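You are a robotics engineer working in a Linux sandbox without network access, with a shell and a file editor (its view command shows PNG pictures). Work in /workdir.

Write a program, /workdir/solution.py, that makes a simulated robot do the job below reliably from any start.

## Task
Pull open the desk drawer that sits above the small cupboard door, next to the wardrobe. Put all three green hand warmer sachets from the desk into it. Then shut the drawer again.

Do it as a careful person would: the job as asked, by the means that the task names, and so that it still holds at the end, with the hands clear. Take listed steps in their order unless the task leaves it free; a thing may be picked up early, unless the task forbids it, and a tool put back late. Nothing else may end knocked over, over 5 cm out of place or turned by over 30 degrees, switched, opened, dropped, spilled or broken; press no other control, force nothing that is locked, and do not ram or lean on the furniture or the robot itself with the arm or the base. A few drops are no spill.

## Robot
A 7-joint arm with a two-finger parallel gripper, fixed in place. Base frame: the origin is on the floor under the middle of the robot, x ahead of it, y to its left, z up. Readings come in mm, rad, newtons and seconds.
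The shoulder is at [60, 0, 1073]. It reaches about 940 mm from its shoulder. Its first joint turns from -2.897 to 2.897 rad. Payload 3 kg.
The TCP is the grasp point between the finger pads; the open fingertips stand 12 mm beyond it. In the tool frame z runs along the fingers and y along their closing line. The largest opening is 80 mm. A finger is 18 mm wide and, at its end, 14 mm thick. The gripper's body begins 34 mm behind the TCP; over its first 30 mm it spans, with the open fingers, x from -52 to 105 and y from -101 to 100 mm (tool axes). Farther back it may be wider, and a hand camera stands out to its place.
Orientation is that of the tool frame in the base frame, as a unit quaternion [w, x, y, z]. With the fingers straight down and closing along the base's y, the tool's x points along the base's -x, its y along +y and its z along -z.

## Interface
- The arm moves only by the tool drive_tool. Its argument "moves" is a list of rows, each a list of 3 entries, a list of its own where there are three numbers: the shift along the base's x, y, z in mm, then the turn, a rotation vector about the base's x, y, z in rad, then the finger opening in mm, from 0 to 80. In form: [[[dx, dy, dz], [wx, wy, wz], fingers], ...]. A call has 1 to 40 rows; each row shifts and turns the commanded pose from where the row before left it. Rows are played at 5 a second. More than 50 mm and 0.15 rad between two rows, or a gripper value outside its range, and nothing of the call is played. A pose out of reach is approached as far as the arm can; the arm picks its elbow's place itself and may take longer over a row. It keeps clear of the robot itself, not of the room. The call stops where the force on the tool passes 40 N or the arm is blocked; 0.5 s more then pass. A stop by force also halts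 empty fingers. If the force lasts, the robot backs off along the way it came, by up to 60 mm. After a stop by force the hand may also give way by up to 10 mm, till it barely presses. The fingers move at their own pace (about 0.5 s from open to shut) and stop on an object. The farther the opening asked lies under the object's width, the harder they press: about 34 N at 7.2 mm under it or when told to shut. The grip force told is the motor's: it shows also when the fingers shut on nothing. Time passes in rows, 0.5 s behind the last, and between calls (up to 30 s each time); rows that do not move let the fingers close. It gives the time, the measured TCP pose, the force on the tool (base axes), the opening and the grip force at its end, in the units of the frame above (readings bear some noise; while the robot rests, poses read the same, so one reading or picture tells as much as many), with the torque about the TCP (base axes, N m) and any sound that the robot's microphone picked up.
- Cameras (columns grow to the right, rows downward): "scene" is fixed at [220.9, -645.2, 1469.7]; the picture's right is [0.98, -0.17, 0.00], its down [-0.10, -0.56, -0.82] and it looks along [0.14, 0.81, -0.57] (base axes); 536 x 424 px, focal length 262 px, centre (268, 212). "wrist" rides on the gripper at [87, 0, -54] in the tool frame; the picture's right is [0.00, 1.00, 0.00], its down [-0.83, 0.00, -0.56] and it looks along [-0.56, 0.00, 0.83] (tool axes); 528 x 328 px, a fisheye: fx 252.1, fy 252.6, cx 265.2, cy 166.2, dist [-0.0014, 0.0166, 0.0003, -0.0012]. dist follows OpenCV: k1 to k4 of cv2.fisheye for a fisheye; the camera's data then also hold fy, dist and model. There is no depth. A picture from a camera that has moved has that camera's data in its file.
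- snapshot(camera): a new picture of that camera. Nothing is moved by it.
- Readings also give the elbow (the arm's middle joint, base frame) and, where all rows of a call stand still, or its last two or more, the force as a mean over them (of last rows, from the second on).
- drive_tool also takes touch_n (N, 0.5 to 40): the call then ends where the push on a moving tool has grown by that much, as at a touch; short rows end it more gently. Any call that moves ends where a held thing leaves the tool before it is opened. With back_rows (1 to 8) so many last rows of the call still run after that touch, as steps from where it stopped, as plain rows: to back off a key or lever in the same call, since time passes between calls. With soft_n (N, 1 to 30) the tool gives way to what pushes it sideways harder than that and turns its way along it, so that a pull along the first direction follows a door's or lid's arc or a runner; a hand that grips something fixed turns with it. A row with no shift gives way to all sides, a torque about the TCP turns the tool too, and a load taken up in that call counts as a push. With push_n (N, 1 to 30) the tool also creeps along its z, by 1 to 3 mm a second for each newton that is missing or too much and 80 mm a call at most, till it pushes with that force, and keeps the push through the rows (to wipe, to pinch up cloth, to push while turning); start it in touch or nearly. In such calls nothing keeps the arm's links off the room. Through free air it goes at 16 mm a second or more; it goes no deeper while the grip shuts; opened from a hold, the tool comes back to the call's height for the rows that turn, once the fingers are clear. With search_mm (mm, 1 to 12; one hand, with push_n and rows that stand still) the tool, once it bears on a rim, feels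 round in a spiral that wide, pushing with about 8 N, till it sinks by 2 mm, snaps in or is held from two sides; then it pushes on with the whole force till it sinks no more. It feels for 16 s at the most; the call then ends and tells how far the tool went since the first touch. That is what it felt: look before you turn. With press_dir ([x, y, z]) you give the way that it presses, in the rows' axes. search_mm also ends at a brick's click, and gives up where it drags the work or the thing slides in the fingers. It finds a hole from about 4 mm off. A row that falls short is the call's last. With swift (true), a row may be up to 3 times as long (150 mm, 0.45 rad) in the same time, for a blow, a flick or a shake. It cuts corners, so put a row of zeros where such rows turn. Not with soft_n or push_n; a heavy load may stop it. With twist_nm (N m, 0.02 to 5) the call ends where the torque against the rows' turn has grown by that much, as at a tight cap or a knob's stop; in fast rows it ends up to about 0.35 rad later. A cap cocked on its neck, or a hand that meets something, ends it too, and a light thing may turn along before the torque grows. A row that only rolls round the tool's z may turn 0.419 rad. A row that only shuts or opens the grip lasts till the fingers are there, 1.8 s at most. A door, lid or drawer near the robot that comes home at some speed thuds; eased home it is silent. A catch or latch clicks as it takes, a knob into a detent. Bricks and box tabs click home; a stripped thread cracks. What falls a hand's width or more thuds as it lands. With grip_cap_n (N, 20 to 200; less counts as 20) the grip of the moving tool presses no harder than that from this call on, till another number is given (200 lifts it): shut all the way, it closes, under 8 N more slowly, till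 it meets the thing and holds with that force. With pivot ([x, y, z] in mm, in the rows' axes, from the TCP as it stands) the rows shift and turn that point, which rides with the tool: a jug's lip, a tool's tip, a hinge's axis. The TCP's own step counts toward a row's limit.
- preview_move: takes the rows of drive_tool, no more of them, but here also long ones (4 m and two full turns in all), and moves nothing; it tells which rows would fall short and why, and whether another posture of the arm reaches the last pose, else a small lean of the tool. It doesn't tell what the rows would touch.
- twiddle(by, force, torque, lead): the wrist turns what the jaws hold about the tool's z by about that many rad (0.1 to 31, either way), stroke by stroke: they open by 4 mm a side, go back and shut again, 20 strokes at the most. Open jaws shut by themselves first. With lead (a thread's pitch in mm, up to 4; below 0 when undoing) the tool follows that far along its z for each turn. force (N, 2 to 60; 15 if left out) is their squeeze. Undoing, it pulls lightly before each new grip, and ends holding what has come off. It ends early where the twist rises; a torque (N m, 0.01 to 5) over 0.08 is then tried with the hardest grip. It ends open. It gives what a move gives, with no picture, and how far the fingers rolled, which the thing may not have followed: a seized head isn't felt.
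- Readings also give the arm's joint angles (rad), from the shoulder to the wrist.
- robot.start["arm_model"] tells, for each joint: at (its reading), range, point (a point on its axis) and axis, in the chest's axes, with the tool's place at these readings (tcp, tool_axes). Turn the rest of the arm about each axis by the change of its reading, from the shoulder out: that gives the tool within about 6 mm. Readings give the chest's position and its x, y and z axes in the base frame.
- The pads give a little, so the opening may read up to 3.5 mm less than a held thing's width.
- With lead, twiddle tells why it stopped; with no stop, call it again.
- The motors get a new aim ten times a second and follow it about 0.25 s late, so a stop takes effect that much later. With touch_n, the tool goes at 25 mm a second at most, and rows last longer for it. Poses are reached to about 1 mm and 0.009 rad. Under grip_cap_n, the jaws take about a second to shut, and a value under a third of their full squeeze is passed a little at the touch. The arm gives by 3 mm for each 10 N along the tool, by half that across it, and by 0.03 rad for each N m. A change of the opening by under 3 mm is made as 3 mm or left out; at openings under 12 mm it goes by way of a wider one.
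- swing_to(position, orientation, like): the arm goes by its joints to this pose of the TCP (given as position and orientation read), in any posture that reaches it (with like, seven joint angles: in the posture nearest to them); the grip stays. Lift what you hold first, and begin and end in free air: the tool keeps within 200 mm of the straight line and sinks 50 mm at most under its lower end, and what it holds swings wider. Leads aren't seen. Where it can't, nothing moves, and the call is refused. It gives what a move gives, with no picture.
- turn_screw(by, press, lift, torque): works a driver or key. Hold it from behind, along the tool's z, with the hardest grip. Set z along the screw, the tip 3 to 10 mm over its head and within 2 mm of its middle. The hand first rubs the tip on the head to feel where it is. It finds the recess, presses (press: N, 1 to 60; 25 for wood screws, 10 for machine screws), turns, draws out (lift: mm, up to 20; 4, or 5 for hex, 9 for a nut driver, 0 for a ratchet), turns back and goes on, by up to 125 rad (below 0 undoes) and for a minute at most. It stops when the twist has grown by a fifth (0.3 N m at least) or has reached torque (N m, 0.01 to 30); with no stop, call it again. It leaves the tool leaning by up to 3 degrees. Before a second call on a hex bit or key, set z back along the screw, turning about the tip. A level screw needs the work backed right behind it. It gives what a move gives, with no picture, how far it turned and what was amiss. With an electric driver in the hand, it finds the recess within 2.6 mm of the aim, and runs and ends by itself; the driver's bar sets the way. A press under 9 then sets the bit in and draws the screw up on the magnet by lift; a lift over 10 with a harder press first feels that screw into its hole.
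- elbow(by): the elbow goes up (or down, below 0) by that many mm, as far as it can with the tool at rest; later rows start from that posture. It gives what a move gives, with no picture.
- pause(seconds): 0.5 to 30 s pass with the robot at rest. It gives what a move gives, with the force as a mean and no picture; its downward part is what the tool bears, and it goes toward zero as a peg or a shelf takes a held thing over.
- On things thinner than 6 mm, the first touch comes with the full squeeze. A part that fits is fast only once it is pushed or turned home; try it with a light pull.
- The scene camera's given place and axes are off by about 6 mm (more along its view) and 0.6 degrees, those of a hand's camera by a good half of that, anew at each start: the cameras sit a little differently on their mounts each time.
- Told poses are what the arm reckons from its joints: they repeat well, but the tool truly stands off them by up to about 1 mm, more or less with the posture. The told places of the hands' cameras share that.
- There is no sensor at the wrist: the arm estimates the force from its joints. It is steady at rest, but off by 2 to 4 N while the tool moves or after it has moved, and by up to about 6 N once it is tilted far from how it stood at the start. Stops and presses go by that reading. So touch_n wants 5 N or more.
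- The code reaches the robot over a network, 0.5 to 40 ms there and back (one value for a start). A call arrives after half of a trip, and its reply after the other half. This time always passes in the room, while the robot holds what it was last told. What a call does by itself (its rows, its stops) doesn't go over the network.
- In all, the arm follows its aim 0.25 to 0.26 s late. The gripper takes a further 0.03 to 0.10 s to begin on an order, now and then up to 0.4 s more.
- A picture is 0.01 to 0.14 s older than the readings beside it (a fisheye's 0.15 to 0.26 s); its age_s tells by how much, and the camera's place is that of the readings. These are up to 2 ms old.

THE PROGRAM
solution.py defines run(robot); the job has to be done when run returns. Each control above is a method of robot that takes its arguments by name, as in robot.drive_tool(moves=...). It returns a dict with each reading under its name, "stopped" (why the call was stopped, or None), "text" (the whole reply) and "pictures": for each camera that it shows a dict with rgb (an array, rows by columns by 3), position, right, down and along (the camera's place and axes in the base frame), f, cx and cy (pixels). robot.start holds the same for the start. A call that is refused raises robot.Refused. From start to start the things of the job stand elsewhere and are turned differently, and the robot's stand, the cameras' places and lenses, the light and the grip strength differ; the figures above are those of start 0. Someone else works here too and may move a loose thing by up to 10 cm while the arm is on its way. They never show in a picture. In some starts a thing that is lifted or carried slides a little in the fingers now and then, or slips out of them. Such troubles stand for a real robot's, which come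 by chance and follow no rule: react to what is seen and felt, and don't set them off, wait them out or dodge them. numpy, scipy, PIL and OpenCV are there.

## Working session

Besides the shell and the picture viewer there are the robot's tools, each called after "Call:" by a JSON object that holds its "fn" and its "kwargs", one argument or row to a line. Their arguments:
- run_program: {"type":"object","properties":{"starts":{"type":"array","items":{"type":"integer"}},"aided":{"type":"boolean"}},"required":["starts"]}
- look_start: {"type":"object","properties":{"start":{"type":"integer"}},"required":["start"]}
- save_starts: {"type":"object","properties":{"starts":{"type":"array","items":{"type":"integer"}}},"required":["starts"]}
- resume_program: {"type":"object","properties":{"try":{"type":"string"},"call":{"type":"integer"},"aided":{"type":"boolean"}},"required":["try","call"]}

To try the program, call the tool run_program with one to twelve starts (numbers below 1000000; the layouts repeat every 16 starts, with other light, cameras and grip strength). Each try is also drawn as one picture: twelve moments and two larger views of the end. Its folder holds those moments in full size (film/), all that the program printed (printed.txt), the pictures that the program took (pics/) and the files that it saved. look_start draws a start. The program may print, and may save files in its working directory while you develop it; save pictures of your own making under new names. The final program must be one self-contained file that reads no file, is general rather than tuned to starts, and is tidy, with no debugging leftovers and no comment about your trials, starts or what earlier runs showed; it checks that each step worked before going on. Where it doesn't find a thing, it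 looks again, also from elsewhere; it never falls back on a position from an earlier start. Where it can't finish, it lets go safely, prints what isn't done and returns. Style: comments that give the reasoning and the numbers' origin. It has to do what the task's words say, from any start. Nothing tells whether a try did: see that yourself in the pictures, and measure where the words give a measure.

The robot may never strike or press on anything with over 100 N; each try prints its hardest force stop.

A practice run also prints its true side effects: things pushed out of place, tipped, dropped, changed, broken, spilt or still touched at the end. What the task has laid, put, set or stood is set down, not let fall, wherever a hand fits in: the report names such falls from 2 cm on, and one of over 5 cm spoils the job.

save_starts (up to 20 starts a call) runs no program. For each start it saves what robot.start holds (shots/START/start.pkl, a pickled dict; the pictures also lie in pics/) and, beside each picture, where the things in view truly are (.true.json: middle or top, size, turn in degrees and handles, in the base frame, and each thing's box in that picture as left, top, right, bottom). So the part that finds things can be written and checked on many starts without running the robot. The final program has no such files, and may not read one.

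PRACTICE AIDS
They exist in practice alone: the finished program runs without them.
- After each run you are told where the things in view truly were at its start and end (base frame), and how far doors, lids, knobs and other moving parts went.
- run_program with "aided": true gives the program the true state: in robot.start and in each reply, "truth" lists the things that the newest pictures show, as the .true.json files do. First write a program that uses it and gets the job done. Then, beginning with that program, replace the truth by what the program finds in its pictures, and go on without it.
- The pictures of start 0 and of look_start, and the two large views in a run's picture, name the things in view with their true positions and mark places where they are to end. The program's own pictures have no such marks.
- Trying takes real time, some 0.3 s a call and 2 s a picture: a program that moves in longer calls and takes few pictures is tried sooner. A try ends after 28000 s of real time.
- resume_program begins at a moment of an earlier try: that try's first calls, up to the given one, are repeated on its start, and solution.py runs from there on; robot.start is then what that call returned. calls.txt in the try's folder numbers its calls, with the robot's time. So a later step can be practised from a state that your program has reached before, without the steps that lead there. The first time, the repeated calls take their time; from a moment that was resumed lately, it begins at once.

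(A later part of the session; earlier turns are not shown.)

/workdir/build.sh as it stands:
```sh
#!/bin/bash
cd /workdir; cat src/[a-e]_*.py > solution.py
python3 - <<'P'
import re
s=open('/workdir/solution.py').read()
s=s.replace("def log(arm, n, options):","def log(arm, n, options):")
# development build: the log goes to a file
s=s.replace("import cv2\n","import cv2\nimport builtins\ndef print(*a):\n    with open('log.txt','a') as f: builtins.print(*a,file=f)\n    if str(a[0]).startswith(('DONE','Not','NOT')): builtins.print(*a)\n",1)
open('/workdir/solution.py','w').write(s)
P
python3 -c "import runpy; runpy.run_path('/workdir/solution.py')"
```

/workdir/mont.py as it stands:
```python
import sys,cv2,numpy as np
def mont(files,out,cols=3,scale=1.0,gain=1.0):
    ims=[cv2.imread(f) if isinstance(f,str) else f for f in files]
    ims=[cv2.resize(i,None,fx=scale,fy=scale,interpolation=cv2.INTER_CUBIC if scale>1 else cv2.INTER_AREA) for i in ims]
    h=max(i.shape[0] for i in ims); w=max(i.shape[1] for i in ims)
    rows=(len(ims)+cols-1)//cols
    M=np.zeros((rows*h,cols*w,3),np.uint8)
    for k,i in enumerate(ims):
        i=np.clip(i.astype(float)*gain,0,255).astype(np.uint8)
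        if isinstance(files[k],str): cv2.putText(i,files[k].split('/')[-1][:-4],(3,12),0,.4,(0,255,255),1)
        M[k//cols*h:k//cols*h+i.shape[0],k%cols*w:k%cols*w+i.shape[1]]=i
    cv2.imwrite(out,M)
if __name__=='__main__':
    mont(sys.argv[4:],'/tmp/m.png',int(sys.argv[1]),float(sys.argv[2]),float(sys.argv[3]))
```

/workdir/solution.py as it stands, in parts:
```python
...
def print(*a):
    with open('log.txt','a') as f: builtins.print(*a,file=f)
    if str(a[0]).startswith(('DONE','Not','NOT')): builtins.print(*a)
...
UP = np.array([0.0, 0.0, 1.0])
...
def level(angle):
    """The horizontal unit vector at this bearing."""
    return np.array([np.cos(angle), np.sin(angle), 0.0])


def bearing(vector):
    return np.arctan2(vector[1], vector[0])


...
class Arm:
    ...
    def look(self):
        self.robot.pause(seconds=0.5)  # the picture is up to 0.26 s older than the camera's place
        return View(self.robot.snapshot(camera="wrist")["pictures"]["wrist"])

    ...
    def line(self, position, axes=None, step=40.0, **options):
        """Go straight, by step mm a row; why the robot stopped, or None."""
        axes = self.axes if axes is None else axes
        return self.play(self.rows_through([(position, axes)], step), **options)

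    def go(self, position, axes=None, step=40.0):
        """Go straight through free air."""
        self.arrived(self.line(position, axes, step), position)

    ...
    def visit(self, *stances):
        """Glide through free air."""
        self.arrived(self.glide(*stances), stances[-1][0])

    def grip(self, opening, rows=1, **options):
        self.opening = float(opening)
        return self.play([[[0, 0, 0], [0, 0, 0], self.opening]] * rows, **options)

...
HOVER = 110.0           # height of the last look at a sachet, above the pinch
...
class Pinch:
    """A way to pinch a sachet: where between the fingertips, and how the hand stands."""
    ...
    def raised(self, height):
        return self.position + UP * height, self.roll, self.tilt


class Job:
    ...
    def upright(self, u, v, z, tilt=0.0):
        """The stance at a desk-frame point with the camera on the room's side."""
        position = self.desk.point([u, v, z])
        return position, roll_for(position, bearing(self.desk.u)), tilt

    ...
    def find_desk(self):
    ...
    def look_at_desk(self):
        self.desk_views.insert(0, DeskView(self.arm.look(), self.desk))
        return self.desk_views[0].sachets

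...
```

```bash
cd /workdir; cut -c1-190 runs/007_start5/log.txt | awk 'NR<=62 || NR>=96'; python3 mont.py 6 .5 1.6 $(ls runs/007_start5/pics/*wrist.png | tail -n +2)
```

```text
  t1.5 5  p [ 359.1   12.6 1072.1] F  g 79.9 q [ 0.04 -0.82 -0.    2.78 -0.    1.18 -0.  ]  
  t5.0 9  p [ 135.1   29.3 1074. ] F [ 0.7 -2.   0.4] g 79.9 q [-0.54 -0.86 -0.29  2.77 -0.23  1.21  0.21]  
  t7.1 8  p [110.1   0.7 899.2] F [ 0.4 -0.7  3. ] g 79.9 q [-0.3  -0.35 -0.66  2.9  -0.41  0.55 -0.57]  
desk [ 386.97112701 -258.44365729    3.14635832]
room 264.97952935053 goal 239.97952935053002
  t9.2 2  p [109.9 -40.7 961. ] F [ 2.1 -2.1  1. ] g 79.9 q [-0.33 -0.45 -0.66  2.76 -0.38  0.79 -0.66]  
  t12.7 15  p [ 50.4 -80.  899. ] F [ 3.9 -3.  -1.7] g 50.0 q [-0.51  0.63 -0.86  2.28  1.4   1.97 -1.19]  
  t13.8 3  p [ 49.1 -79.6 789.7] F [ 3.4 -2.3 -1.8] g 50.0 q [-0.63  0.93 -0.7   2.13  1.5   1.99 -1.33]  
sight 0.0 3.0 0.0 1.4030879
  t16.2 4  p [ 50.2 -80.2 644.5] F [ 3.6 -3.7 -2.8] g 50.0 q [-0.76  1.3  -0.54  1.84  1.62  1.95 -1.4 ]  
  t17.5 4  p [ 12.8  -0.1 640.5] F [ 3.6 -2.  -3. ] g 50.0 q [-0.63  1.22 -0.46  2.03  1.7   1.86 -1.48]  
  t19.7 10 {'touch_n': 7} p [-11.7  -0.4 640.5] F [ 5.6 -2.7 -3.4] g 50.0 q [-0.62  1.21 -0.43  2.01  1.73  1.82 -1.44] stopped in row 8: the force on the tool changed by as much as was aske
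  t20.4 1  p [ -4.4   0.6 639.3] F [ 4.9 -3.5 -2.9] g 50.0 q [-0.63  1.22 -0.44  2.01  1.72  1.84 -1.46]  
  t22.0 1  p [ -3.7   0.4 638.2] F [ 5.  -3.9 -7.6] g 11.2 q [-0.63  1.22 -0.44  2.01  1.72  1.83 -1.47]  
  t26.7 21 {'soft_n': 12} p [233.6   1.6 638.5] F [ 1.6 -0.9 -9.8] g 11.2 q [-0.93  1.37 -0.63  2.04  1.32  2.   -1.8 ]  
  t28.8 1  p [233.9   2.  637. ] F [ 4.4 -4.1 -3.5] g 50.0 q [-0.93  1.37 -0.63  2.03  1.32  2.   -1.8 ]  
  t30.3 5  p [289.4 -81.4 647.7] F [ 3.7 -3.  -2. ] g 50.0 q [-1.09  1.43 -0.71  1.78  1.25  2.1  -1.68]  
  t31.6 4  p [286.9 -80.  790.7] F [ 3.8 -2.1 -3.3] g 50.0 q [-0.94  1.12 -0.9   2.06  1.11  2.2  -1.69]  
sight 239.0 3.0 0.7270415983128959 1.4011171
  t33.8 3  p [287.8 -79.9 899.3] F [ 5.1 -2.6 -2.3] g 50.0 q [-0.81  0.91 -1.1   2.16  0.98  2.29 -1.61]  
  t37.3 15  p [ 89.2 -20.1 959.3] F [ 1.7 -2.5 -0.2] g 50.0 q [ 0.98  1.25 -1.86  2.68  1.17  1.41 -1.72]  
  t39.0 6  p [  20.4  150.5 1080.3] F [ 1.7 -1.   2. ] g 50.0 q [ 1.48  1.43 -2.22  2.6   0.93  1.76 -1.24]  
  t44.2 swing  p [  20.7  150.1 1080.1] F [ 0.6 -1.4 -0.5] g 50.0 q [-0.32 -0.72 -0.02  2.7  -0.    1.17 -0.34]  
  t45.1 2  p [   9.2  150.4 1110.4] F [ 2.1 -1.   0.5] g 79.9 q [-0.31 -0.8  -0.04  2.71  0.02  1.09 -0.35]  
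survey [(array([-295.,  376.]), True), (array([-173.,  149.]), True), (array([-145.,  435.]), True)]
plan [-173.  149.] [-178.  156.] roll -1.16 tilt 0.00 cost 0.4 0.4 stretch 436
  t49.4 13  p [-176.9  155.5  885.4] F [ 2.  -0.9  2.7] g 54.0 q [-0.08  0.2  -0.12  2.35  0.05  0.59 -1.19]  
plan [-177.  158.] [-182.  165.] roll -1.14 tilt 0.00 cost 0.3 0.3 stretch 439
  t52.0 4  p [-182.5  165.1  797.1] F [ 1.2 -1.6  1.1] g 54.0 q [-0.09  0.43 -0.08  2.32  0.08  0.39 -1.2 ]  
  t54.2 8 {'touch_n': 6} p [-182.6  164.4  774.9] F [1.9 0.3 2.1] g 54.0 q [-0.1   0.49 -0.07  2.31  0.09  0.35 -1.21] stopped in row 8: the force on the tool changed by as much as was asked
  t55.3 3 {'push_n': 9.1, 'press_dir': [0, 0, -1]} p [-182.7  164.7  774.4] F [ 1.8 -0.5  7.5] g 54.0 q [-0.1   0.49 -0.07  2.31  0.09  0.35 -1.21]  
  t58.8 3 {'push_n': 9.1, 'press_dir': [0, 0, -1]} p [-183.1  164.2  774.4] F [ 1.5 -1.1  9.6] g 1.8 q [-0.1   0.49 -0.06  2.31  0.09  0.34 -1.21]  
  t59.9 3  p [-181.8  165.   790.8] F [ 3.1 -0.7 -0.3] g 1.8 q [-0.1   0.44 -0.07  2.32  0.08  0.37 -1.21]  
  t61.6 6  p [-181.7  164.3  891.7] F [-0.2 -1.4 -0.3] g 1.8 q [-0.09  0.2  -0.09  2.34  0.04  0.61 -1.17]  
holds 0.5811965811965812 1.8
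  t66.7 18  p [ 50.9 -43.9 892. ] F [ 1.8 -0.8  0.4] g 1.8 q [-0.38 -0.07 -0.46  2.69 -0.06  0.52 -0.79]  
holds 0.23931623931623933 1.8
  t69.4 5  p [ 50.5 -44.8 790.2] F [ 0.5 -1.5  0.6] g 1.8 q [-0.46  0.29 -0.29  2.66  0.37  0.22 -1.1 ]  
  t77.5 38 {'touch_n': 8} p [ 50.8 -45.5 601.9] F [-0.1 -1.7  4.1] g 1.4 q [-0.82  0.92  0.08  2.36  0.47 -0.15 -1.24]  
  t80.0 3  p [ 50.3 -45.8 601.6] F [-0.8 -1.7  0.7] g 54.0 q [-0.82  0.92  0.08  2.36  0.47 -0.16 -1.24]  
  t82.9 7  p [ 51.2 -43.9 678.5] F [ 1.1 -2.3 -0.2] g 54.0 q [-0.74  0.66  0.02  2.5   0.55 -0.02 -1.28]  
  t84.8 7  p [ 51.9 -45.  860.1] F [ 0.8 -1.3 -0.1] g 54.0 q [-0.32  0.04 -0.5   2.7   0.03  0.41 -0.86]  
  t86.8 1  p [ 51.8 -45.4 860. ] F [ 0.7 -0.9 -0.3] g 79.9 q [-0.32  0.04 -0.5   2.7   0.04  0.41 -0.86]  
  t87.9 3  p [ 51.8 -45.9 960.1] F [ 1.3 -0.6  1.3] g 79.9 q [-0.37 -0.26 -0.48  2.65 -0.19  0.74 -0.7 ]  
  t89.8 7  p [   9.7  150.7 1109.5] F [ 1.3 -1.8 -0.4] g 79.9 q [-0.22 -0.82 -0.12  2.72 -0.04  1.09 -0.29]  
survey [(array([-295.,  377.]), True), (array([-145.,  435.]), True)]
plan [-145.  435.] [-153.  438.] roll 0.05 tilt 0.00 cost 0.3 0.3 stretch 433
  t94.4 13  p [-152.5  438.7  885.5] F [ 0.1 -1.4  1.8] g 54.0 q [ 0.12  0.2   0.24  2.36 -0.08  0.59  0.1 ]  
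plan [-151.  442.] [-158.  445.] roll 0.06 tilt 0.00 cost 0.0 0.0 stretch 440
  t97.0 4  p [-158.7  444.   796.3] F [-0.1 -0.9  0.4] g 54.0 q [ 0.17  0.44  0.17  2.32 -0.19  0.4   0.19]  
  t99.1 8 {'touch_n': 6} p [-159.1  444.   775. ] F [ 0.  -0.6  3.3] g 54.0 q [ 0.19  0.49  0.15  2.3  -0.21  0.36  0.2 ] stopped in row 8: the force on the tool changed by as much as was as
  t100.2 3 {'push_n': 8.4, 'press_dir': [0, 0, -1]} p [-159.2  443.9  774.4] F [ 1.2 -1.1  8.2] g 54.0 q [ 0.19  0.5   0.15  2.3  -0.21  0.36  0.2 ]  
  t102.3 3 {'push_n': 8.4, 'press_dir': [0, 0, -1]} p [-159.4  443.6  774.4] F [ 0.6 -4.4  6.7] g 1.8 q [ 0.19  0.5   0.15  2.3  -0.21  0.36  0.2 ]  
  t103.4 3  p [-158.2  443.5  791.3] F [ 0.7 -1.4  0.4] g 1.4 q [ 0.18  0.45  0.16  2.31 -0.2   0.4   0.19]  
  t105.1 5  p [-158.4  445.7  891.2] F [ 0.2 -0.7 -1.4] g 1.4 q [ 0.13  0.21  0.24  2.33 -0.08  0.61  0.11]  
holds 0.358974358974359 1.4
  t110.9 21  p [ 51.8  45.8 891.2] F [ 1.4 -1.9  2.6] g 1.1 q [-0.44 -0.24 -0.25  2.89 -0.12  0.48 -0.58]  
holds 0.3076923076923077 1.1
  t113.4 5  p [ 51.5  44.7 789.4] F [ 2.2 -0.9  0.2] g 1.1 q [-0.44  0.18 -0.15  2.85  0.26  0.12 -0.86]  
  t121.5 38 {'touch_n': 8} p [ 50.7  44.5 601.7] F [2.7 0.9 5.7] g 0.7 q [-0.73  0.92  0.11  2.53  0.26 -0.32 -0.92]  
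  t124.2 3  p [ 50.6  44.1 601.5] F [ 2.3 -0.2  0.8] g 54.4 q [-0.73  0.92  0.11  2.52  0.26 -0.32 -0.92]  
  t127.2 7  p [ 52.2  45.6 678.4] F [ 1.9 -1.2  0.5] g 54.4 q [-0.68  0.64  0.08  2.69  0.29 -0.19 -0.9 ]  
  t199.5 1  p [ -5.3  -0.9 640.2] F [ 4.3 -3.3 -2.1] g 50.0 q [-0.96  1.12 -0.14  2.01  1.49  1.56 -1.47]  
  t201.0 5  p [ 50.9 -80.2 645.7] F [ 4.8 -3.1 -2.3] g 50.0 q [-1.07  1.17 -0.23  1.85  1.36  1.66 -1.39]  
  t202.3 4  p [ 50.2 -78.5 789.8] F [ 4.6 -2.2 -2. ] g 50.0 q [-1.01  0.76 -0.31  2.15  1.31  1.7  -1.28]  
sight 0.5 3.0 0.7270415983128959 1.3270924
  t204.5 3  p [ 49.6 -81.2 900.5] F [ 3.  -2.2 -1.3] g 50.0 q [-0.98  0.45 -0.37  2.29  1.24  1.72 -1.12]  
  t208.0 15  p [ 90.1 -18.9 960.1] F [ 0.8 -1.6 -0.8] g 50.0 q [-0.76 -0.38 -0.11  2.79 -0.06  0.73 -0.82]  
  t209.7 6  p [  20.5  149.9 1080.2] F [ 2.2 -2.1 -1.5] g 50.0 q [-0.52 -0.73  0.16  2.7   0.11  1.17 -0.45]  
DONE True 3 True
```

View /tmp/m.png

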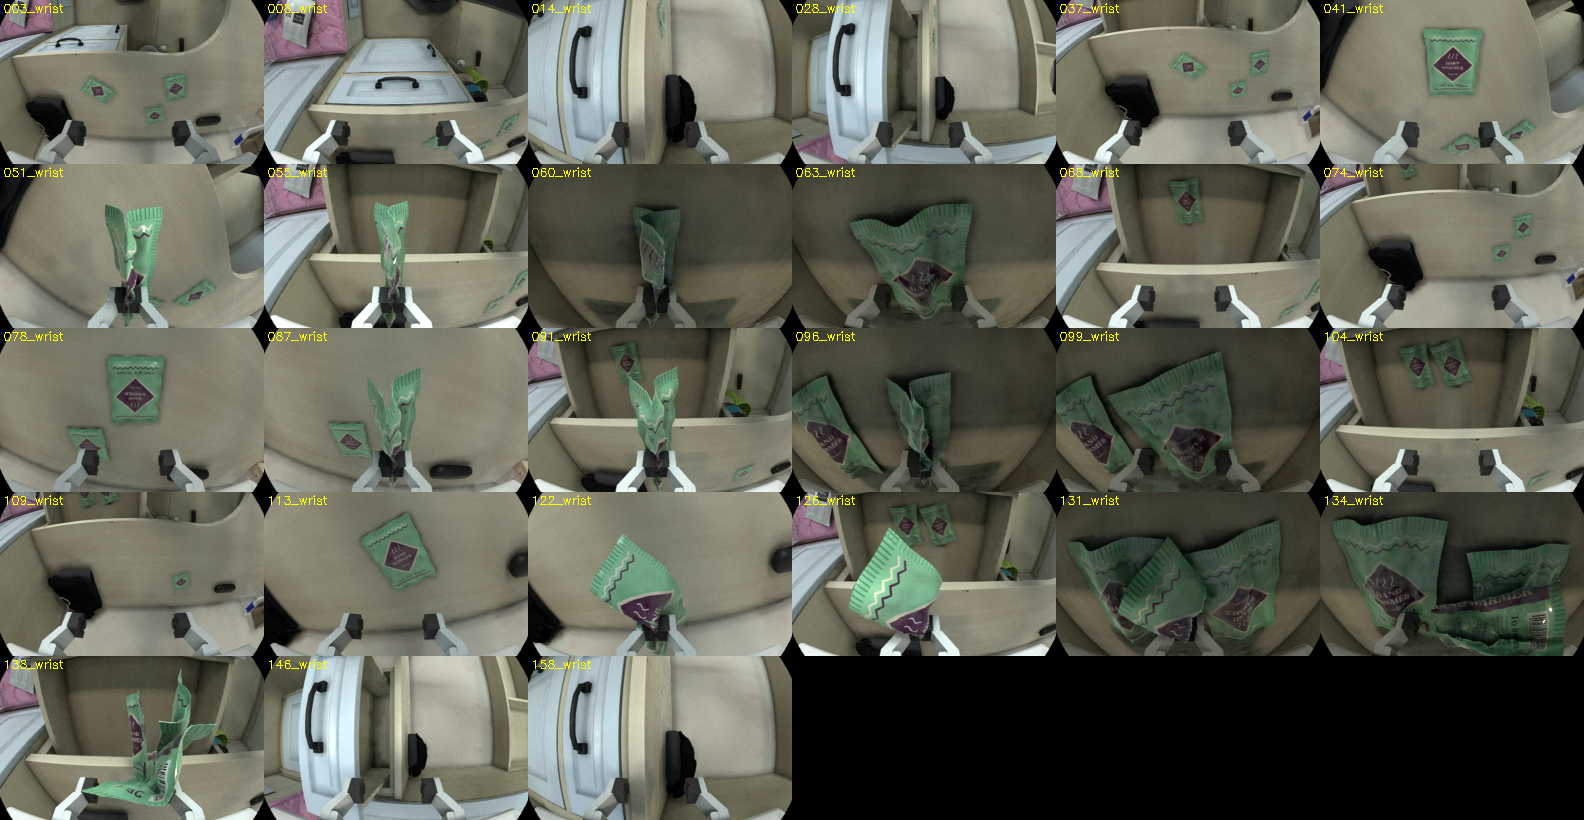

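```bash
cd /workdir; cut -c1-150 runs/007_start5/log.txt | awk 'NR>66 && NR<96' | cut -c1-120; R=runs/007_start5; ls $R/film; python3 mont.py 3 1 1.8 $R/pics/{122,131,134,138,146}_wrist.png $R/film/09*
```

```text
survey [(array([-295.,  378.]), True)]
plan [-295.  378.] [-303.  376.] roll 0.37 tilt 0.00 cost 0.9 0.9 stretch 560
  t138.2 14  p [-303.   376.5  885.2] F [ 0.8 -0.4 -0.4] g 54.0 q [ 0.02  0.51  0.18  1.86 -0.12  0.78  0.44]  
plan [-305.  384.] [-313.  383.] roll 0.37 tilt 0.00 cost 0.5 0.5 stretch 570
  t140.7 4  p [-312.3  382.7  796.8] F [ 1.9 -0.9  1.9] g 54.0 q [ 0.06  0.7   0.14  1.8  -0.16  0.65  0.48]  
  t143.0 8 {'touch_n': 6} p [-313.6  383.   774.6] F [1.6 0.  2.5] g 54.0 q [ 0.06  0.76  0.14  1.78 -0.16  0.62  0.47] 
  t144.1 3 {'push_n': 9.9, 'press_dir': [0, 0, -1]} p [-314.   382.8  774.2] F [ 1.4 -0.9  9.5] g 53.6 q [ 0.06  0.76  0
  t150.0 3 {'push_n': 9.9, 'press_dir': [0, 0, -1]} p [-314.3  383.   774.2] F [3.6 0.4 9.9] g 5.0 q [ 0.06  0.76  0.14 
  t151.6 3  p [-312.9  383.   789.2] F [ 1.  -1.6  0.5] g 1.8 q [ 0.06  0.72  0.14  1.79 -0.16  0.65  0.47]  
  t153.3 6  p [-312.4  382.7  890.1] F [-0.6 -1.5 -0.6] g 1.8 q [ 0.04  0.53  0.17  1.81 -0.12  0.81  0.44]  
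holds 0.5042735042735043 1.8
  t159.8 25  p [ 52.2  -0.1 890.6] F [ 0.1 -2.9  0.3] g 1.1 q [-0.51 -0.15 -0.26  2.8  -0.06  0.48 -0.72]  
holds 0.7692307692307693 1.1
  t162.3 5  p [ 50.2   0.2 789.6] F [ 1.5 -1.3  2.2] g 1.1 q [-0.52  0.23 -0.18  2.76  0.21  0.17 -0.9 ]  
  t170.5 38 {'touch_n': 8} p [ 50.4   0.6 602.5] F [2.6 1.2 7.2] g 0.7 q [-0.78  0.91  0.07  2.46  0.23 -0.24 -0.96]  
  t173.2 3  p [ 51.1   0.7 601.8] F [0.5 0.9 0.7] g 54.0 q [-0.78  0.92  0.07  2.46  0.22 -0.25 -0.96]  
  t176.1 7  p [ 50.5   0.3 678.2] F [ 1.7 -2.2 -0.2] g 54.0 q [-0.75  0.64  0.05  2.61  0.23 -0.12 -0.95]  
  t178.0 7  p [ 51.1   0.1 860.4] F [ 1.   0.6 -0.1] g 54.0 q [-0.52 -0.04 -0.23  2.79 -0.03  0.39 -0.74]  
  t179.9 1  p [ 51.   -0.1 860.1] F [1.2 0.8 0.5] g 79.9 q [-0.52 -0.04 -0.23  2.79 -0.02  0.39 -0.74]  
  t181.1 3  p [ 51.1  -0.6 960.2] F [ 2.  -1.   0.2] g 79.9 q [-0.55 -0.34 -0.22  2.74 -0.11  0.74 -0.68]  
  t182.0 2  p [110.2 -39.9 959.7] F [1.2 0.4 1.2] g 79.9 q [-0.64 -0.38 -0.33  2.77 -0.18  0.74 -0.82]  
  t185.5 15  p [286.9 -79.6 899.9] F [ 4.4 -3.7 -1.1] g 50.0 q [-1.07  0.63 -0.81  2.21  0.87  2.05 -1.44]  
  t186.6 3  p [288.  -80.3 790.1] F [ 6.  -2.6 -3. ] g 50.0 q [-1.17  0.92 -0.66  2.08  0.96  1.98 -1.56]  
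sight 239.25 3.0 0.7270415983128959 1.4686234
  t189.0 4  p [286.5 -78.9 644.6] F [ 3.5 -4.2 -2.2] g 50.0 q [-1.3   1.28 -0.5   1.8   1.08  1.89 -1.61]  
  t190.5 5  p [233.   -0.3 640.7] F [ 6.5 -2.4 -0.7] g 50.0 q [-1.17  1.22 -0.44  2.06  1.16  1.77 -1.72]  
  t191.6 1  p [233.5  -0.4 638.4] F [ 8.6 -2.7 -8.8] g 10.8 q [-1.17  1.22 -0.44  2.06  1.16  1.76 -1.72]  
  t196.1 20 {'soft_n': 12} p [  5.9  -1.5 638.4] F [ 6.3 -6.7 -7.3] g 10.8 q [-0.97  1.12 -0.16  2.02  1.48  1.56 -1.48]
  t198.6 8 {'touch_n': 12} p [ -4.5  -1.7 638.3] F [ 5.5 -3.5 -2.4] g 10.8 q [-0.96  1.12 -0.14  2.    1.49  1.55 -1.47]
00_0s.png
01_13s.png
02_33s.png
03_44s.png
04_62s.png
05_78s.png
06_95s.png
07_111s.png
08_138s.png
09_160s.png
10_191s.png
11_210s.png
```

View /tmp/m.png

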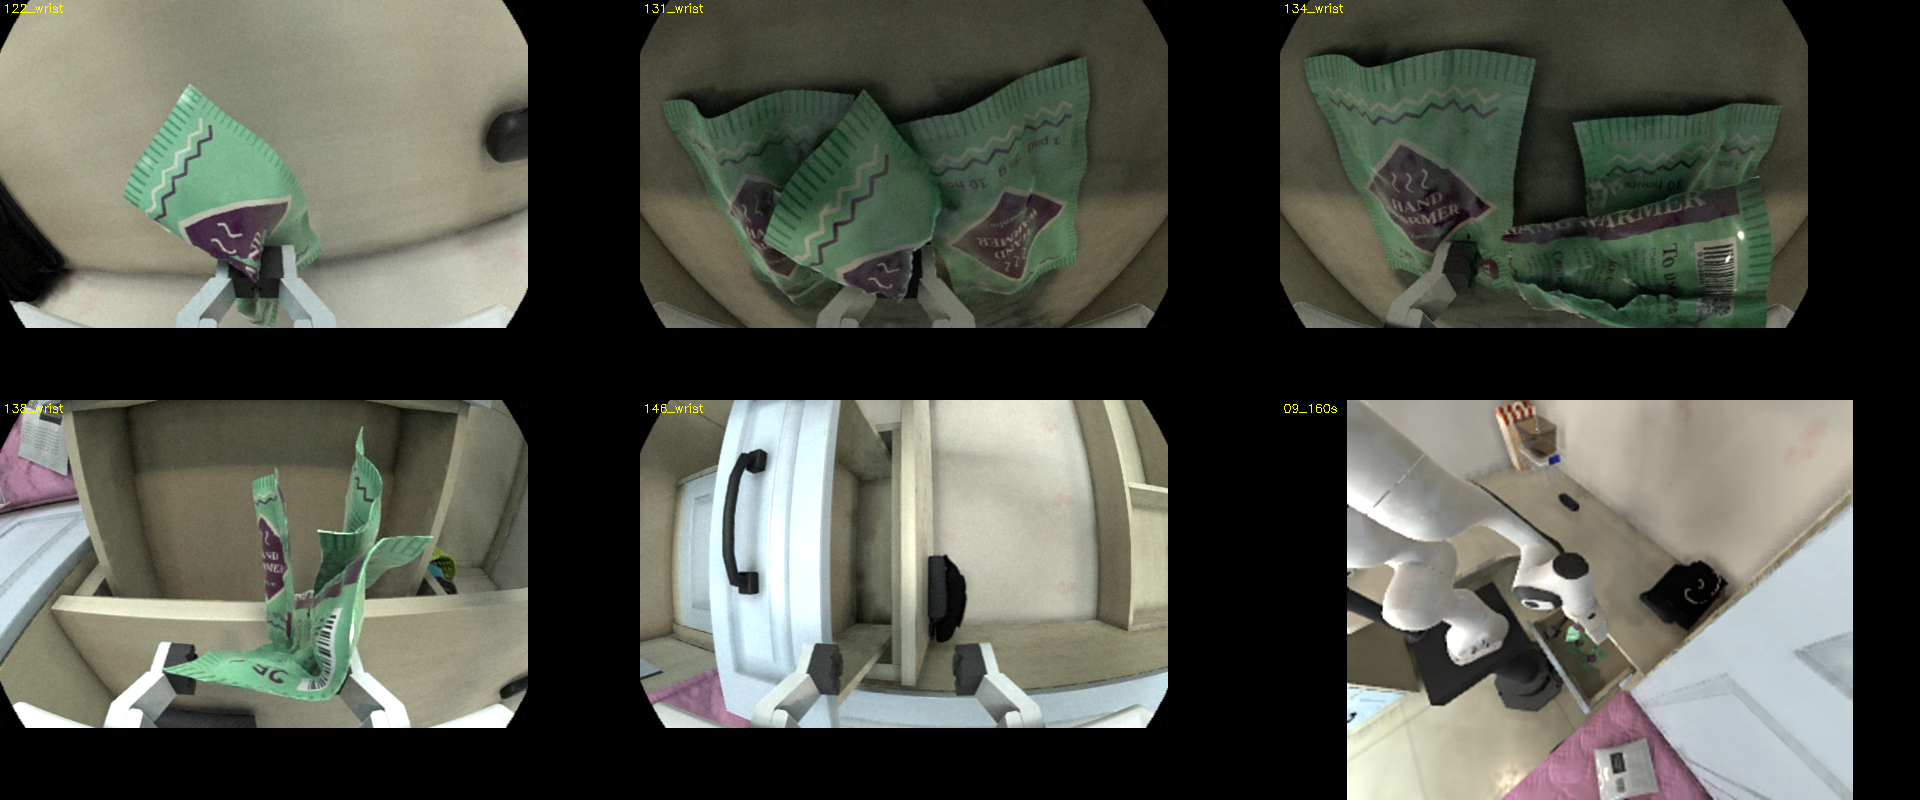

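```bash
cd /workdir; cat > exp.py <<'E'
def run(robot):
    global JOB
    np.set_printoptions(suppress=True, linewidth=200)
    job = JOB = Job(robot); arm=job.arm
    job.find_desk(); desk=job.desk
    arm.visit(job.upright(10,300,1110,-.15)); S=job.look_at_desk()
    S.sort(key=lambda s:-s.centre[0])
    trials=[(0,54,20,8),(45,54,20,8),(90,54,20,8),(30,54,200,8),(0,40,20,6),(45,40,20,6),(0,66,20,8),(45,66,20,8),(25,54,20,5),(90,40,20,5),(60,54,20,12),(0,54,200,8)]
    for k,(ang,op,cap,push) in enumerate(trials):
        s=S[k%3]; arm.opening=op
        for it in range(2):
            base=bearing(s.lengthwise@desk.axes[:2])+np.radians(ang)
            p=min((Pinch(desk,s.centre-8*desk.axes[:2]@level(h),h,0) for h in (base,base+np.pi)),key=lambda p:abs(p.roll+.3))
            if it==0:
                arm.visit(p.raised(HOVER)); s=min(job.look_at_desk(),key=lambda x:np.linalg.norm(x.centre-s.centre)); S[k%3]=s
        arm.go(p.position+UP*22,p.axes); un=arm.force[2]
        arm.line(p.position-UP*8,p.axes,step=4,touch_n=6)
        pr={"push_n":float(np.clip(push+un,2,16)),"press_dir":[0,0,-1]}
        arm.grip(op,rows=3,**pr); t=arm.reply['t']
        arm.grip(0,rows=3,grip_cap_n=cap,**pr); g0=arm.gap; t=arm.reply['t']-t
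        arm.line(arm.position+UP*20,step=7); arm.line(p.position+UP*110,step=20)
        v=arm.look(); cv2.imwrite('x%02d_a.png'%k,v.data['rgb'][...,::-1])
        print('DONE',k,(ang,op,cap,push),'t %.1f'%t,g0,arm.gap,arm.reply['grasp_force'])
        arm.line(p.position+UP*50,step=20); arm.line(p.position+UP*20,step=6); arm.grip(70,rows=3); arm.line(p.position+UP*75,step=12)
        v=arm.look(); cv2.imwrite('x%02d_b.png'%k,v.data['rgb'][...,::-1])
        arm.go(p.position+UP*150)
    arm.grip(0); print('DONE empty',arm.gap,arm.reply['grasp_force']); arm.grip(80)
E
./build.sh; cat exp.py >> solution.py
```

```text
(no output)
```

Call:
{"fn": "run_program", "kwargs": {
  "starts": [5],
  "aided": true
}}

```text
start 5: the program ran to its end; ended at 303 s after 228 calls; force stops 0; side effects: none; picture: runs/008_start5/film.png
truly, at the start (base frame, mm): desk drawer middle [603.0, -251.0, 622.0], slid to 0.0 (shut 0.0, open 360.0); hand warmer sachet middle [558.0, -100.0, 763.0], turned 144.0 degrees; hand warmer sachet middle [531.0, 187.0, 763.0], turned -72.0 degrees; hand warmer sachet middle [688.0, 132.0, 763.0], turned 109.0 degrees
truly, at the end (base frame, mm): desk drawer middle [603.0, -251.0, 622.0], slid to 0.0 (shut 0.0, open 360.0); hand warmer sachet middle [539.0, -112.0, 765.0]; hand warmer sachet middle [533.0, 223.0, 764.0]; hand warmer sachet middle [679.0, 117.0, 786.0]; glasses case middle [730.0, 435.0, 780.0], turned -90.0 degrees
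truly, parts that move: desk drawer slides from 0 (shut) to 360 (open) mm: 0 at the start, 0 to 0 on the way, 0 at the end
DONE 0 (0, 54, 20, 8) t 3.6 1.8 1.8 20.2
DONE 1 (45, 54, 20, 8) t 3.7 1.8 1.8 17.8
DONE 2 (90, 54, 20, 8) t 3.5 1.8 1.8 19.5
DONE 3 (30, 54, 200, 8) t 5.9 2.9 2.9 5.7
DONE 4 (0, 40, 20, 6) t 3.2 1.8 1.8 19.2
DONE 5 (45, 40, 20, 6) t 3.5 1.4 1.4 18.8
DONE 6 (0, 66, 20, 8) t 3.9 1.8 1.8 19.4
DONE 7 (45, 66, 20, 8) t 4.6 1.8 1.8 19.3
DONE 8 (25, 54, 20, 5) t 4.2 1.8 1.8 20.0
DONE 9 (90, 40, 20, 5) t 3.6 1.4 1.4 20.7
DONE 10 (60, 54, 20, 12) t 3.5 2.9 1.8 18.9
DONE 11 (0, 54, 200, 8) t 2.2 1.4 1.1 39.1
DONE empty 0.0 30.2
```

```bash
cd /workdir; R=$(ls -d runs/*|tail -1); python3 mont.py 6 .5 1.5 $R/x*.png
```

```text
(no output)
```

View /tmp/m.png

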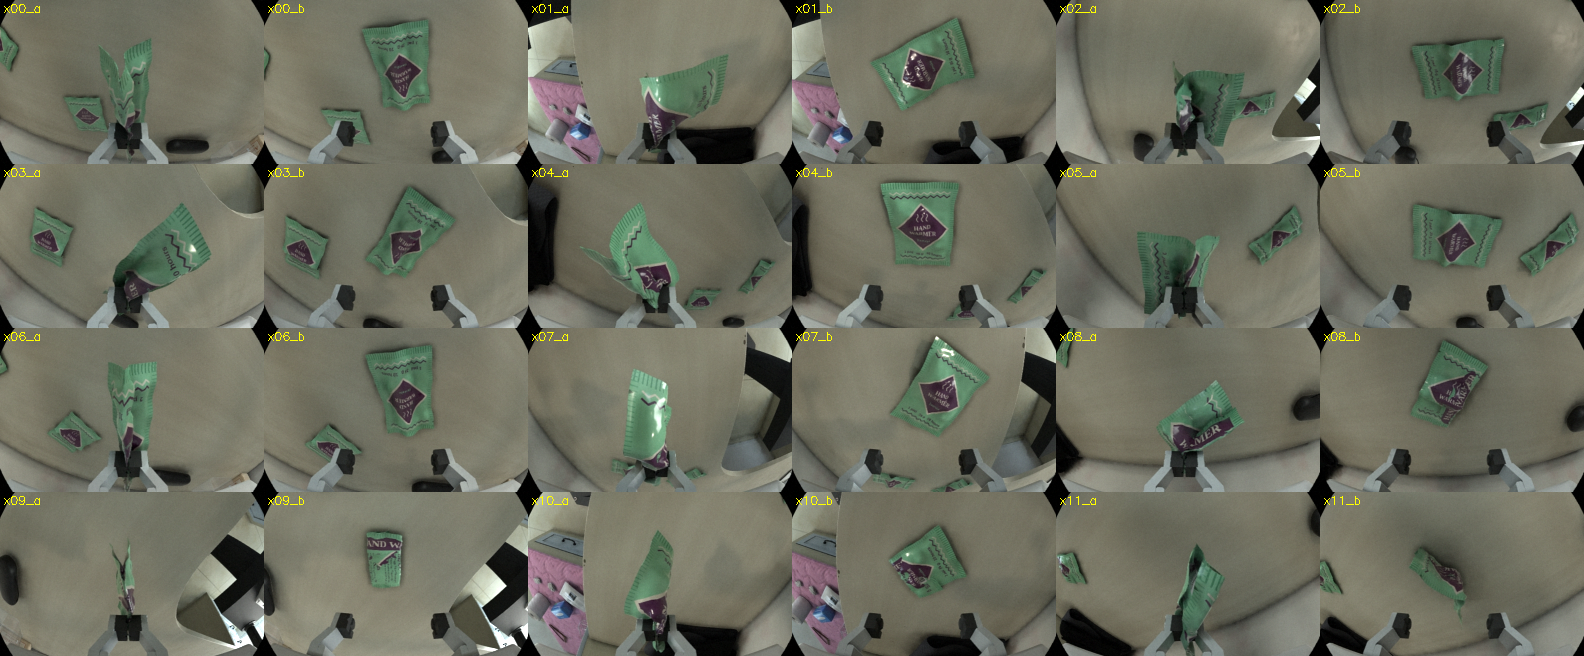

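```bash
cd /workdir && cat build.sh && cat src/a_head.py src/b_drawer_vision.py
```

```text
#!/bin/bash
cd /workdir; cat src/[a-e]_*.py > solution.py
python3 - <<'P'
import re
s=open('/workdir/solution.py').read()
s=s.replace("def log(arm, n, options):","def log(arm, n, options):")
# development build: the log goes to a file
s=s.replace("import cv2\n","import cv2\nimport builtins\ndef print(*a):\n    with open('log.txt','a') as f: builtins.print(*a,file=f)\n    if str(a[0]).startswith(('DONE','Not','NOT')): builtins.print(*a)\n",1)
open('/workdir/solution.py','w').write(s)
P
python3 -c "import runpy; runpy.run_path('/workdir/solution.py')"
"""Open the desk drawer above the cupboard door, put the three green sachets in, shut it.

All places are found anew in the wrist camera's pictures and by touch. The only things known
beforehand are sizes: those of the furniture, the sachets and the robot. Lengths are in mm.

Most geometry is written in the desk frame (u, v, z). Its origin lies on the floor under the
middle of the shut drawer's handle bar; u points out of the drawer, v to the left as seen by
someone facing the desk, z up.
"""
import cv2
import numpy as np
from scipy import ndimage, optimize
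from scipy.spatial.transform import Rotation

UP = np.array([0.0, 0.0, 1.0])

# The furniture's sizes, measured in rectified pictures (desk frame).
DESK_TOP = 760.0
DESK_EDGE = -16.0       # u of the top's front edge
WALL = -500.0           # u of the wall behind the desk
WARDROBE = -240.0       # v of the wardrobe's side
WING = 570.0            # v of the edge of the desk's left wing
CORNER_RADIUS = 200.0   # of the inner corner between front edge and wing
HANDLE_Z = 640.0
FRONT = -34.0           # u of the white fronts of drawer and door
FRONT_HALF = 207.0      # half their width
FRONT_TOP = 716.0
FRONT_THICK = 18.0
BOX_FRONT = -66.0       # u of the inner face of the drawer box's front wall, when shut
BOX_HALF = 172.0        # half the box's inner width
BOX_FLOOR = 583.0
# Centre line of the bow handle as (u, v), from foot to foot.
BOW = np.array([(-27, -56), (-18, -55.5), (-8, -49), (-3, -35), (-0.7, -18), (0, 0),
                (-0.7, 18), (-3, 35), (-8, 49), (-18, 55.5), (-27, 56)], float)

SACHET_COUNT = 3
SACHET_SIZE = (82.0, 118.0)
GREEN = 0.15            # log-greenness over that of the wood from which a pixel counts as film

# The robot, from its description; the mounting plate was measured in pictures.
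SHOULDER = np.array([60.0, 0.0, 1073.0])
FINGERTIP = 12.0                                # beyond the TCP
HAND_BACK, HAND_CAMERA_SIDE = 52.0, 105.0       # the body's span along the tool's -x and +x
HAND_HALF, HAND_BEGINS = 101.0, 34.0            # along +-y; behind the TCP
PLATE = ((-195.0, 155.0), (-135.0, 210.0))      # x and y ranges; it is level with the drawer's top


class Trouble(Exception):
    """A step that did not work and cannot be mended where it happened."""


# ---------------------------------------------------------------- geometry

def unit(vector):
    return np.asarray(vector, float) / np.linalg.norm(vector)


def level(angle):
    """The horizontal unit vector at this bearing."""
    return np.array([np.cos(angle), np.sin(angle), 0.0])


def bearing(vector):
    return np.arctan2(vector[1], vector[0])


def wrap(angle):
    return (angle + np.pi) % (2 * np.pi) - np.pi


def tool_axes(z, x):
    """Rotation matrix of a tool whose fingers point along z, its camera on the side of x."""
    z = unit(z)
    x = unit(x - z * (x @ z))
    return np.column_stack([x, np.cross(z, x), z])


class Desk:
    """The desk frame: where the shut drawer's handle is, and which way it pulls."""

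    def __init__(self, x, y, yaw):
        self.params = np.array([x, y, yaw])
        self.origin = np.array([x, y, 0.0])
        self.u = level(yaw)
        self.v = np.cross(self.u, UP)
        self.axes = np.array([self.u, self.v, UP])

    def point(self, uvz):
        return self.origin + np.asarray(uvz, float) @ self.axes

    def local(self, xyz):
        return (np.asarray(xyz, float) - self.origin) @ self.axes.T

    def shifted(self, along_u):
        return Desk(*(self.origin + self.u * along_u)[:2], self.params[2])


def inside_desk_edge(u, v):
    """How far (u, v) lies on the L-shaped top from its free edge; below 0 beyond the edge."""
    du, dv = DESK_EDGE + CORNER_RADIUS - u, v - (WING - CORNER_RADIUS)
    return np.where((du > 0) & (dv > 0), np.hypot(du, dv), np.maximum(du, dv)) - CORNER_RADIUS


# ---------------------------------------------------------------- pictures

class View:
    """A picture of the fisheye wrist camera, to be read at points of the room.

    Colours are kept as logarithms: exposure and colour cast then only add constants, which
    drop out of every comparison between two places.
    """

    def __init__(self, picture):
        self.data = picture
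        self.position = np.asarray(picture["position"], float)
        self.axes = np.array([picture["right"], picture["down"], picture["along"]], float)
        # A little blur and an offset of 8 grey levels keep grain in dark places quiet.
        smooth = cv2.GaussianBlur(np.asarray(picture["rgb"], np.float32), (0, 0), 0.7)
        red, green, blue = np.moveaxis(np.log(smooth + 8), -1, 0)
        self.light = (red + green + blue) / 3
        self.blueness = cv2.GaussianBlur(blue - red, (0, 0), 0.8)
        self.greenness = cv2.GaussianBlur(green - (red + blue) / 2, (0, 0), 0.8)

    def pixels(self, points):
        """(column, row) of base-frame points; far outside for those the lens does not show."""
        x, y, z = np.moveaxis((np.asarray(points, float) - self.position) @ self.axes.T, -1, 0)
        radius = np.hypot(x, y) + 1e-9
        angle = np.arctan2(radius, z)
        scale = angle * np.polyval([*self.data["dist"][::-1], 1], angle ** 2) / radius
        pixel = np.stack([self.data["cx"] + self.data["f"] * x * scale,
                          self.data["cy"] + self.data["fy"] * y * scale], -1)
        return np.where(angle[..., None] < 1.05, pixel, -1e3)  # black corners begin at 1.07 rad

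    @staticmethod
    def read(channel, pixels):
        return ndimage.map_coordinates(channel, [pixels[..., 1], pixels[..., 0]],
                                       order=1, cval=np.nan)

    def at(self, channel, points):
        """A channel's values at base-frame points; NaN outside the picture."""
        return self.read(channel, self.pixels(points))


def plane_grid(first, second, height):
    """Points (a, b, height) for all a in first (rows) and b in second (columns)."""
    a, b = np.meshgrid(first, second, indexing="ij")
    return np.stack([a, b, np.full(a.shape, float(height))], -1)


def disc(radius):
    return cv2.getStructuringElement(cv2.MORPH_ELLIPSE, (2 * radius + 1,) * 2)


# ---------------------------------------------------------------- finding the drawer

def bow_model():
    """The bow's centre line, and points 14 mm to either side of it (bar and feet are narrower)."""
    tangent = np.gradient(BOW, axis=0)
    normal = tangent[:, ::-1] * [1, -1] / np.linalg.norm(tangent, axis=1, keepdims=True)
    lines = np.array([BOW, BOW + 14 * normal, BOW - 14 * normal])
    return np.concatenate([lines, np.full((*lines.shape[:2], 1), HANDLE_Z)], -1)


def front_borders():
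    """Points where white front meets wooden frame, and for each a point 1 mm into the white."""
    across = np.linspace(-190, 190, 14)
    border = [((v, z), (0, up)) for z, up in ((571, 1), (548, -1)) for v in across]
    border += [((side * FRONT_HALF, z), (-side, 0))
               for side in (-1, 1) for z in (600, 630, 660, 690, 520, 480, 440)]
    points = np.array([(FRONT, *place) for place, _ in border])
    inward = np.array([(0, *way) for _, way in border], float)
    return points, points + inward, points + np.cross(inward, [1.0, 0, 0])


BOW_POINTS = bow_model()
BORDERS = front_borders()


def bow_contrast(view, desk):
    """By how much each point of the bow is darker than its surroundings on both sides."""
    middle, one_side, other_side = view.at(view.light, desk.point(BOW_POINTS))
    return np.nan_to_num((one_side + other_side) / 2 - middle)


def border_contrast(view, desk):
    """By how much the picture turns bluer across each border, 1.5 px to either side of it."""
    point, inward, along = (view.pixels(desk.point(points)) for points in BORDERS)
    normal = (along - point)[:, ::-1] * [1, -1]
    normal *= np.sign(np.sum(normal * (inward - point), 1, keepdims=True))
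    normal *= 1.5 / (np.linalg.norm(normal, axis=1, keepdims=True) + 1e-9)
    return np.nan_to_num(view.read(view.blueness, point + normal)
                         - view.read(view.blueness, point - normal))


def fit_desk(views, guess):
    """The desk frame near guess whose handle and borders match the pictures best."""
    scale = np.array([1.0, 1.0, 1 / 150])  # a unit of yaw moves the borders by about 1 mm

    def misfit(change):
        desk = Desk(*(guess.params + change * scale))
        # Colour contrasts are about a quarter of the handle's, hence their weight.
        return -sum(bow_contrast(view, desk).mean() + 4 * border_contrast(view, desk).mean()
                    for view in views)

    start = min(([0, 0, turn] for turn in range(-14, 15, 2)), key=lambda c: misfit(np.array(c)))
    simplex = np.vstack([start, start + 3 * np.eye(3)])
    best = optimize.minimize(misfit, start, method="Nelder-Mead",
                             options={"initial_simplex": simplex, "xatol": 0.05, "fatol": 1e-4})
    return Desk(*(guess.params + best.x * scale))


def is_the_drawer(view, desk):
    """Whether this is a dark bow on a white front, over a plain door with a handle at its left.

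    That tells the wanted drawer from the desk's chest of three, which has the same handles.
    """
    door = view.pixels(desk.point([(FRONT, v, z) for v in range(-120, 121, 20)
                                   for z in range(200, 501, 10)]))
    # Seen steeply, the drawer's own handle hangs in front of the door.
    bow = view.pixels(desk.point(BOW_POINTS[0]))
    bow_step = np.linalg.norm(np.diff(bow, axis=0), axis=1).max()
    uncovered = np.linalg.norm(door[:, None] - bow, axis=2).min(1) > bow_step
    door_light = view.read(view.light, door[uncovered])
    door_light = door_light[np.isfinite(door_light)]
    if len(door_light) < len(door) / 3:
        return False
    upright = [(u, v, z) for u in (-30, -15, 0) for v in (172, 180, 188) for z in (280, 335, 390)]
    upright_light = np.nan_to_num(view.at(view.light, desk.point(upright)), nan=np.inf)
    white = np.median(door_light)
    return bool(np.quantile(bow_contrast(view, desk), 0.2) > 0.3
                and border_contrast(view, desk).mean() > 0.02
                and white - np.quantile(door_light, 0.02) < 0.55
                and white - upright_light.min() > 0.55)


def detect_desk(view):
    """Search a picture for the drawer; the desk frame, or None."""
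    # Mapped onto the level of the handle, the bow has its true shape from any viewpoint.
    cell = 3.0
    span = np.arange(-1000, 1000, cell)
    light = view.at(view.light, plane_grid(span, span, HANDLE_Z))
    light = np.nan_to_num(light, nan=np.nanmin(light)).astype(np.float32)
    thin_dark = cv2.morphologyEx(light, cv2.MORPH_BLACKHAT, disc(5))
    seeds = np.argwhere(thin_dark[30:-30, 30:-30] > 0.3) + 30
    found = []
    for yaw in np.radians(np.arange(0, 360, 5)):
        desks_way = Desk(0, 0, yaw)
        facing = (view.position[:2] - span[seeds]) @ desks_way.u[:2] > 0
        if not facing.any():
            continue
        steps = np.rint(desks_way.point(BOW_POINTS)[..., :2] / cell).astype(int)
        cells = seeds[facing][:, None, None] + steps
        dark = thin_dark[cells[..., 0], cells[..., 1]]
        ridge = np.minimum(dark[:, 0] - dark[:, 1:].mean(1), 0.8)
        score = ridge.mean(1) - ridge.std(1)  # the whole bow has to be there, evenly
        found.append((score.max(), *span[seeds[facing][score.argmax()]], yaw))
    for _, x, y, yaw in sorted(found, reverse=True)[:6]:
        desk = fit_desk([view], Desk(x, y, yaw))
        if is_the_drawer(view, desk):
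            return desk
    return None
```

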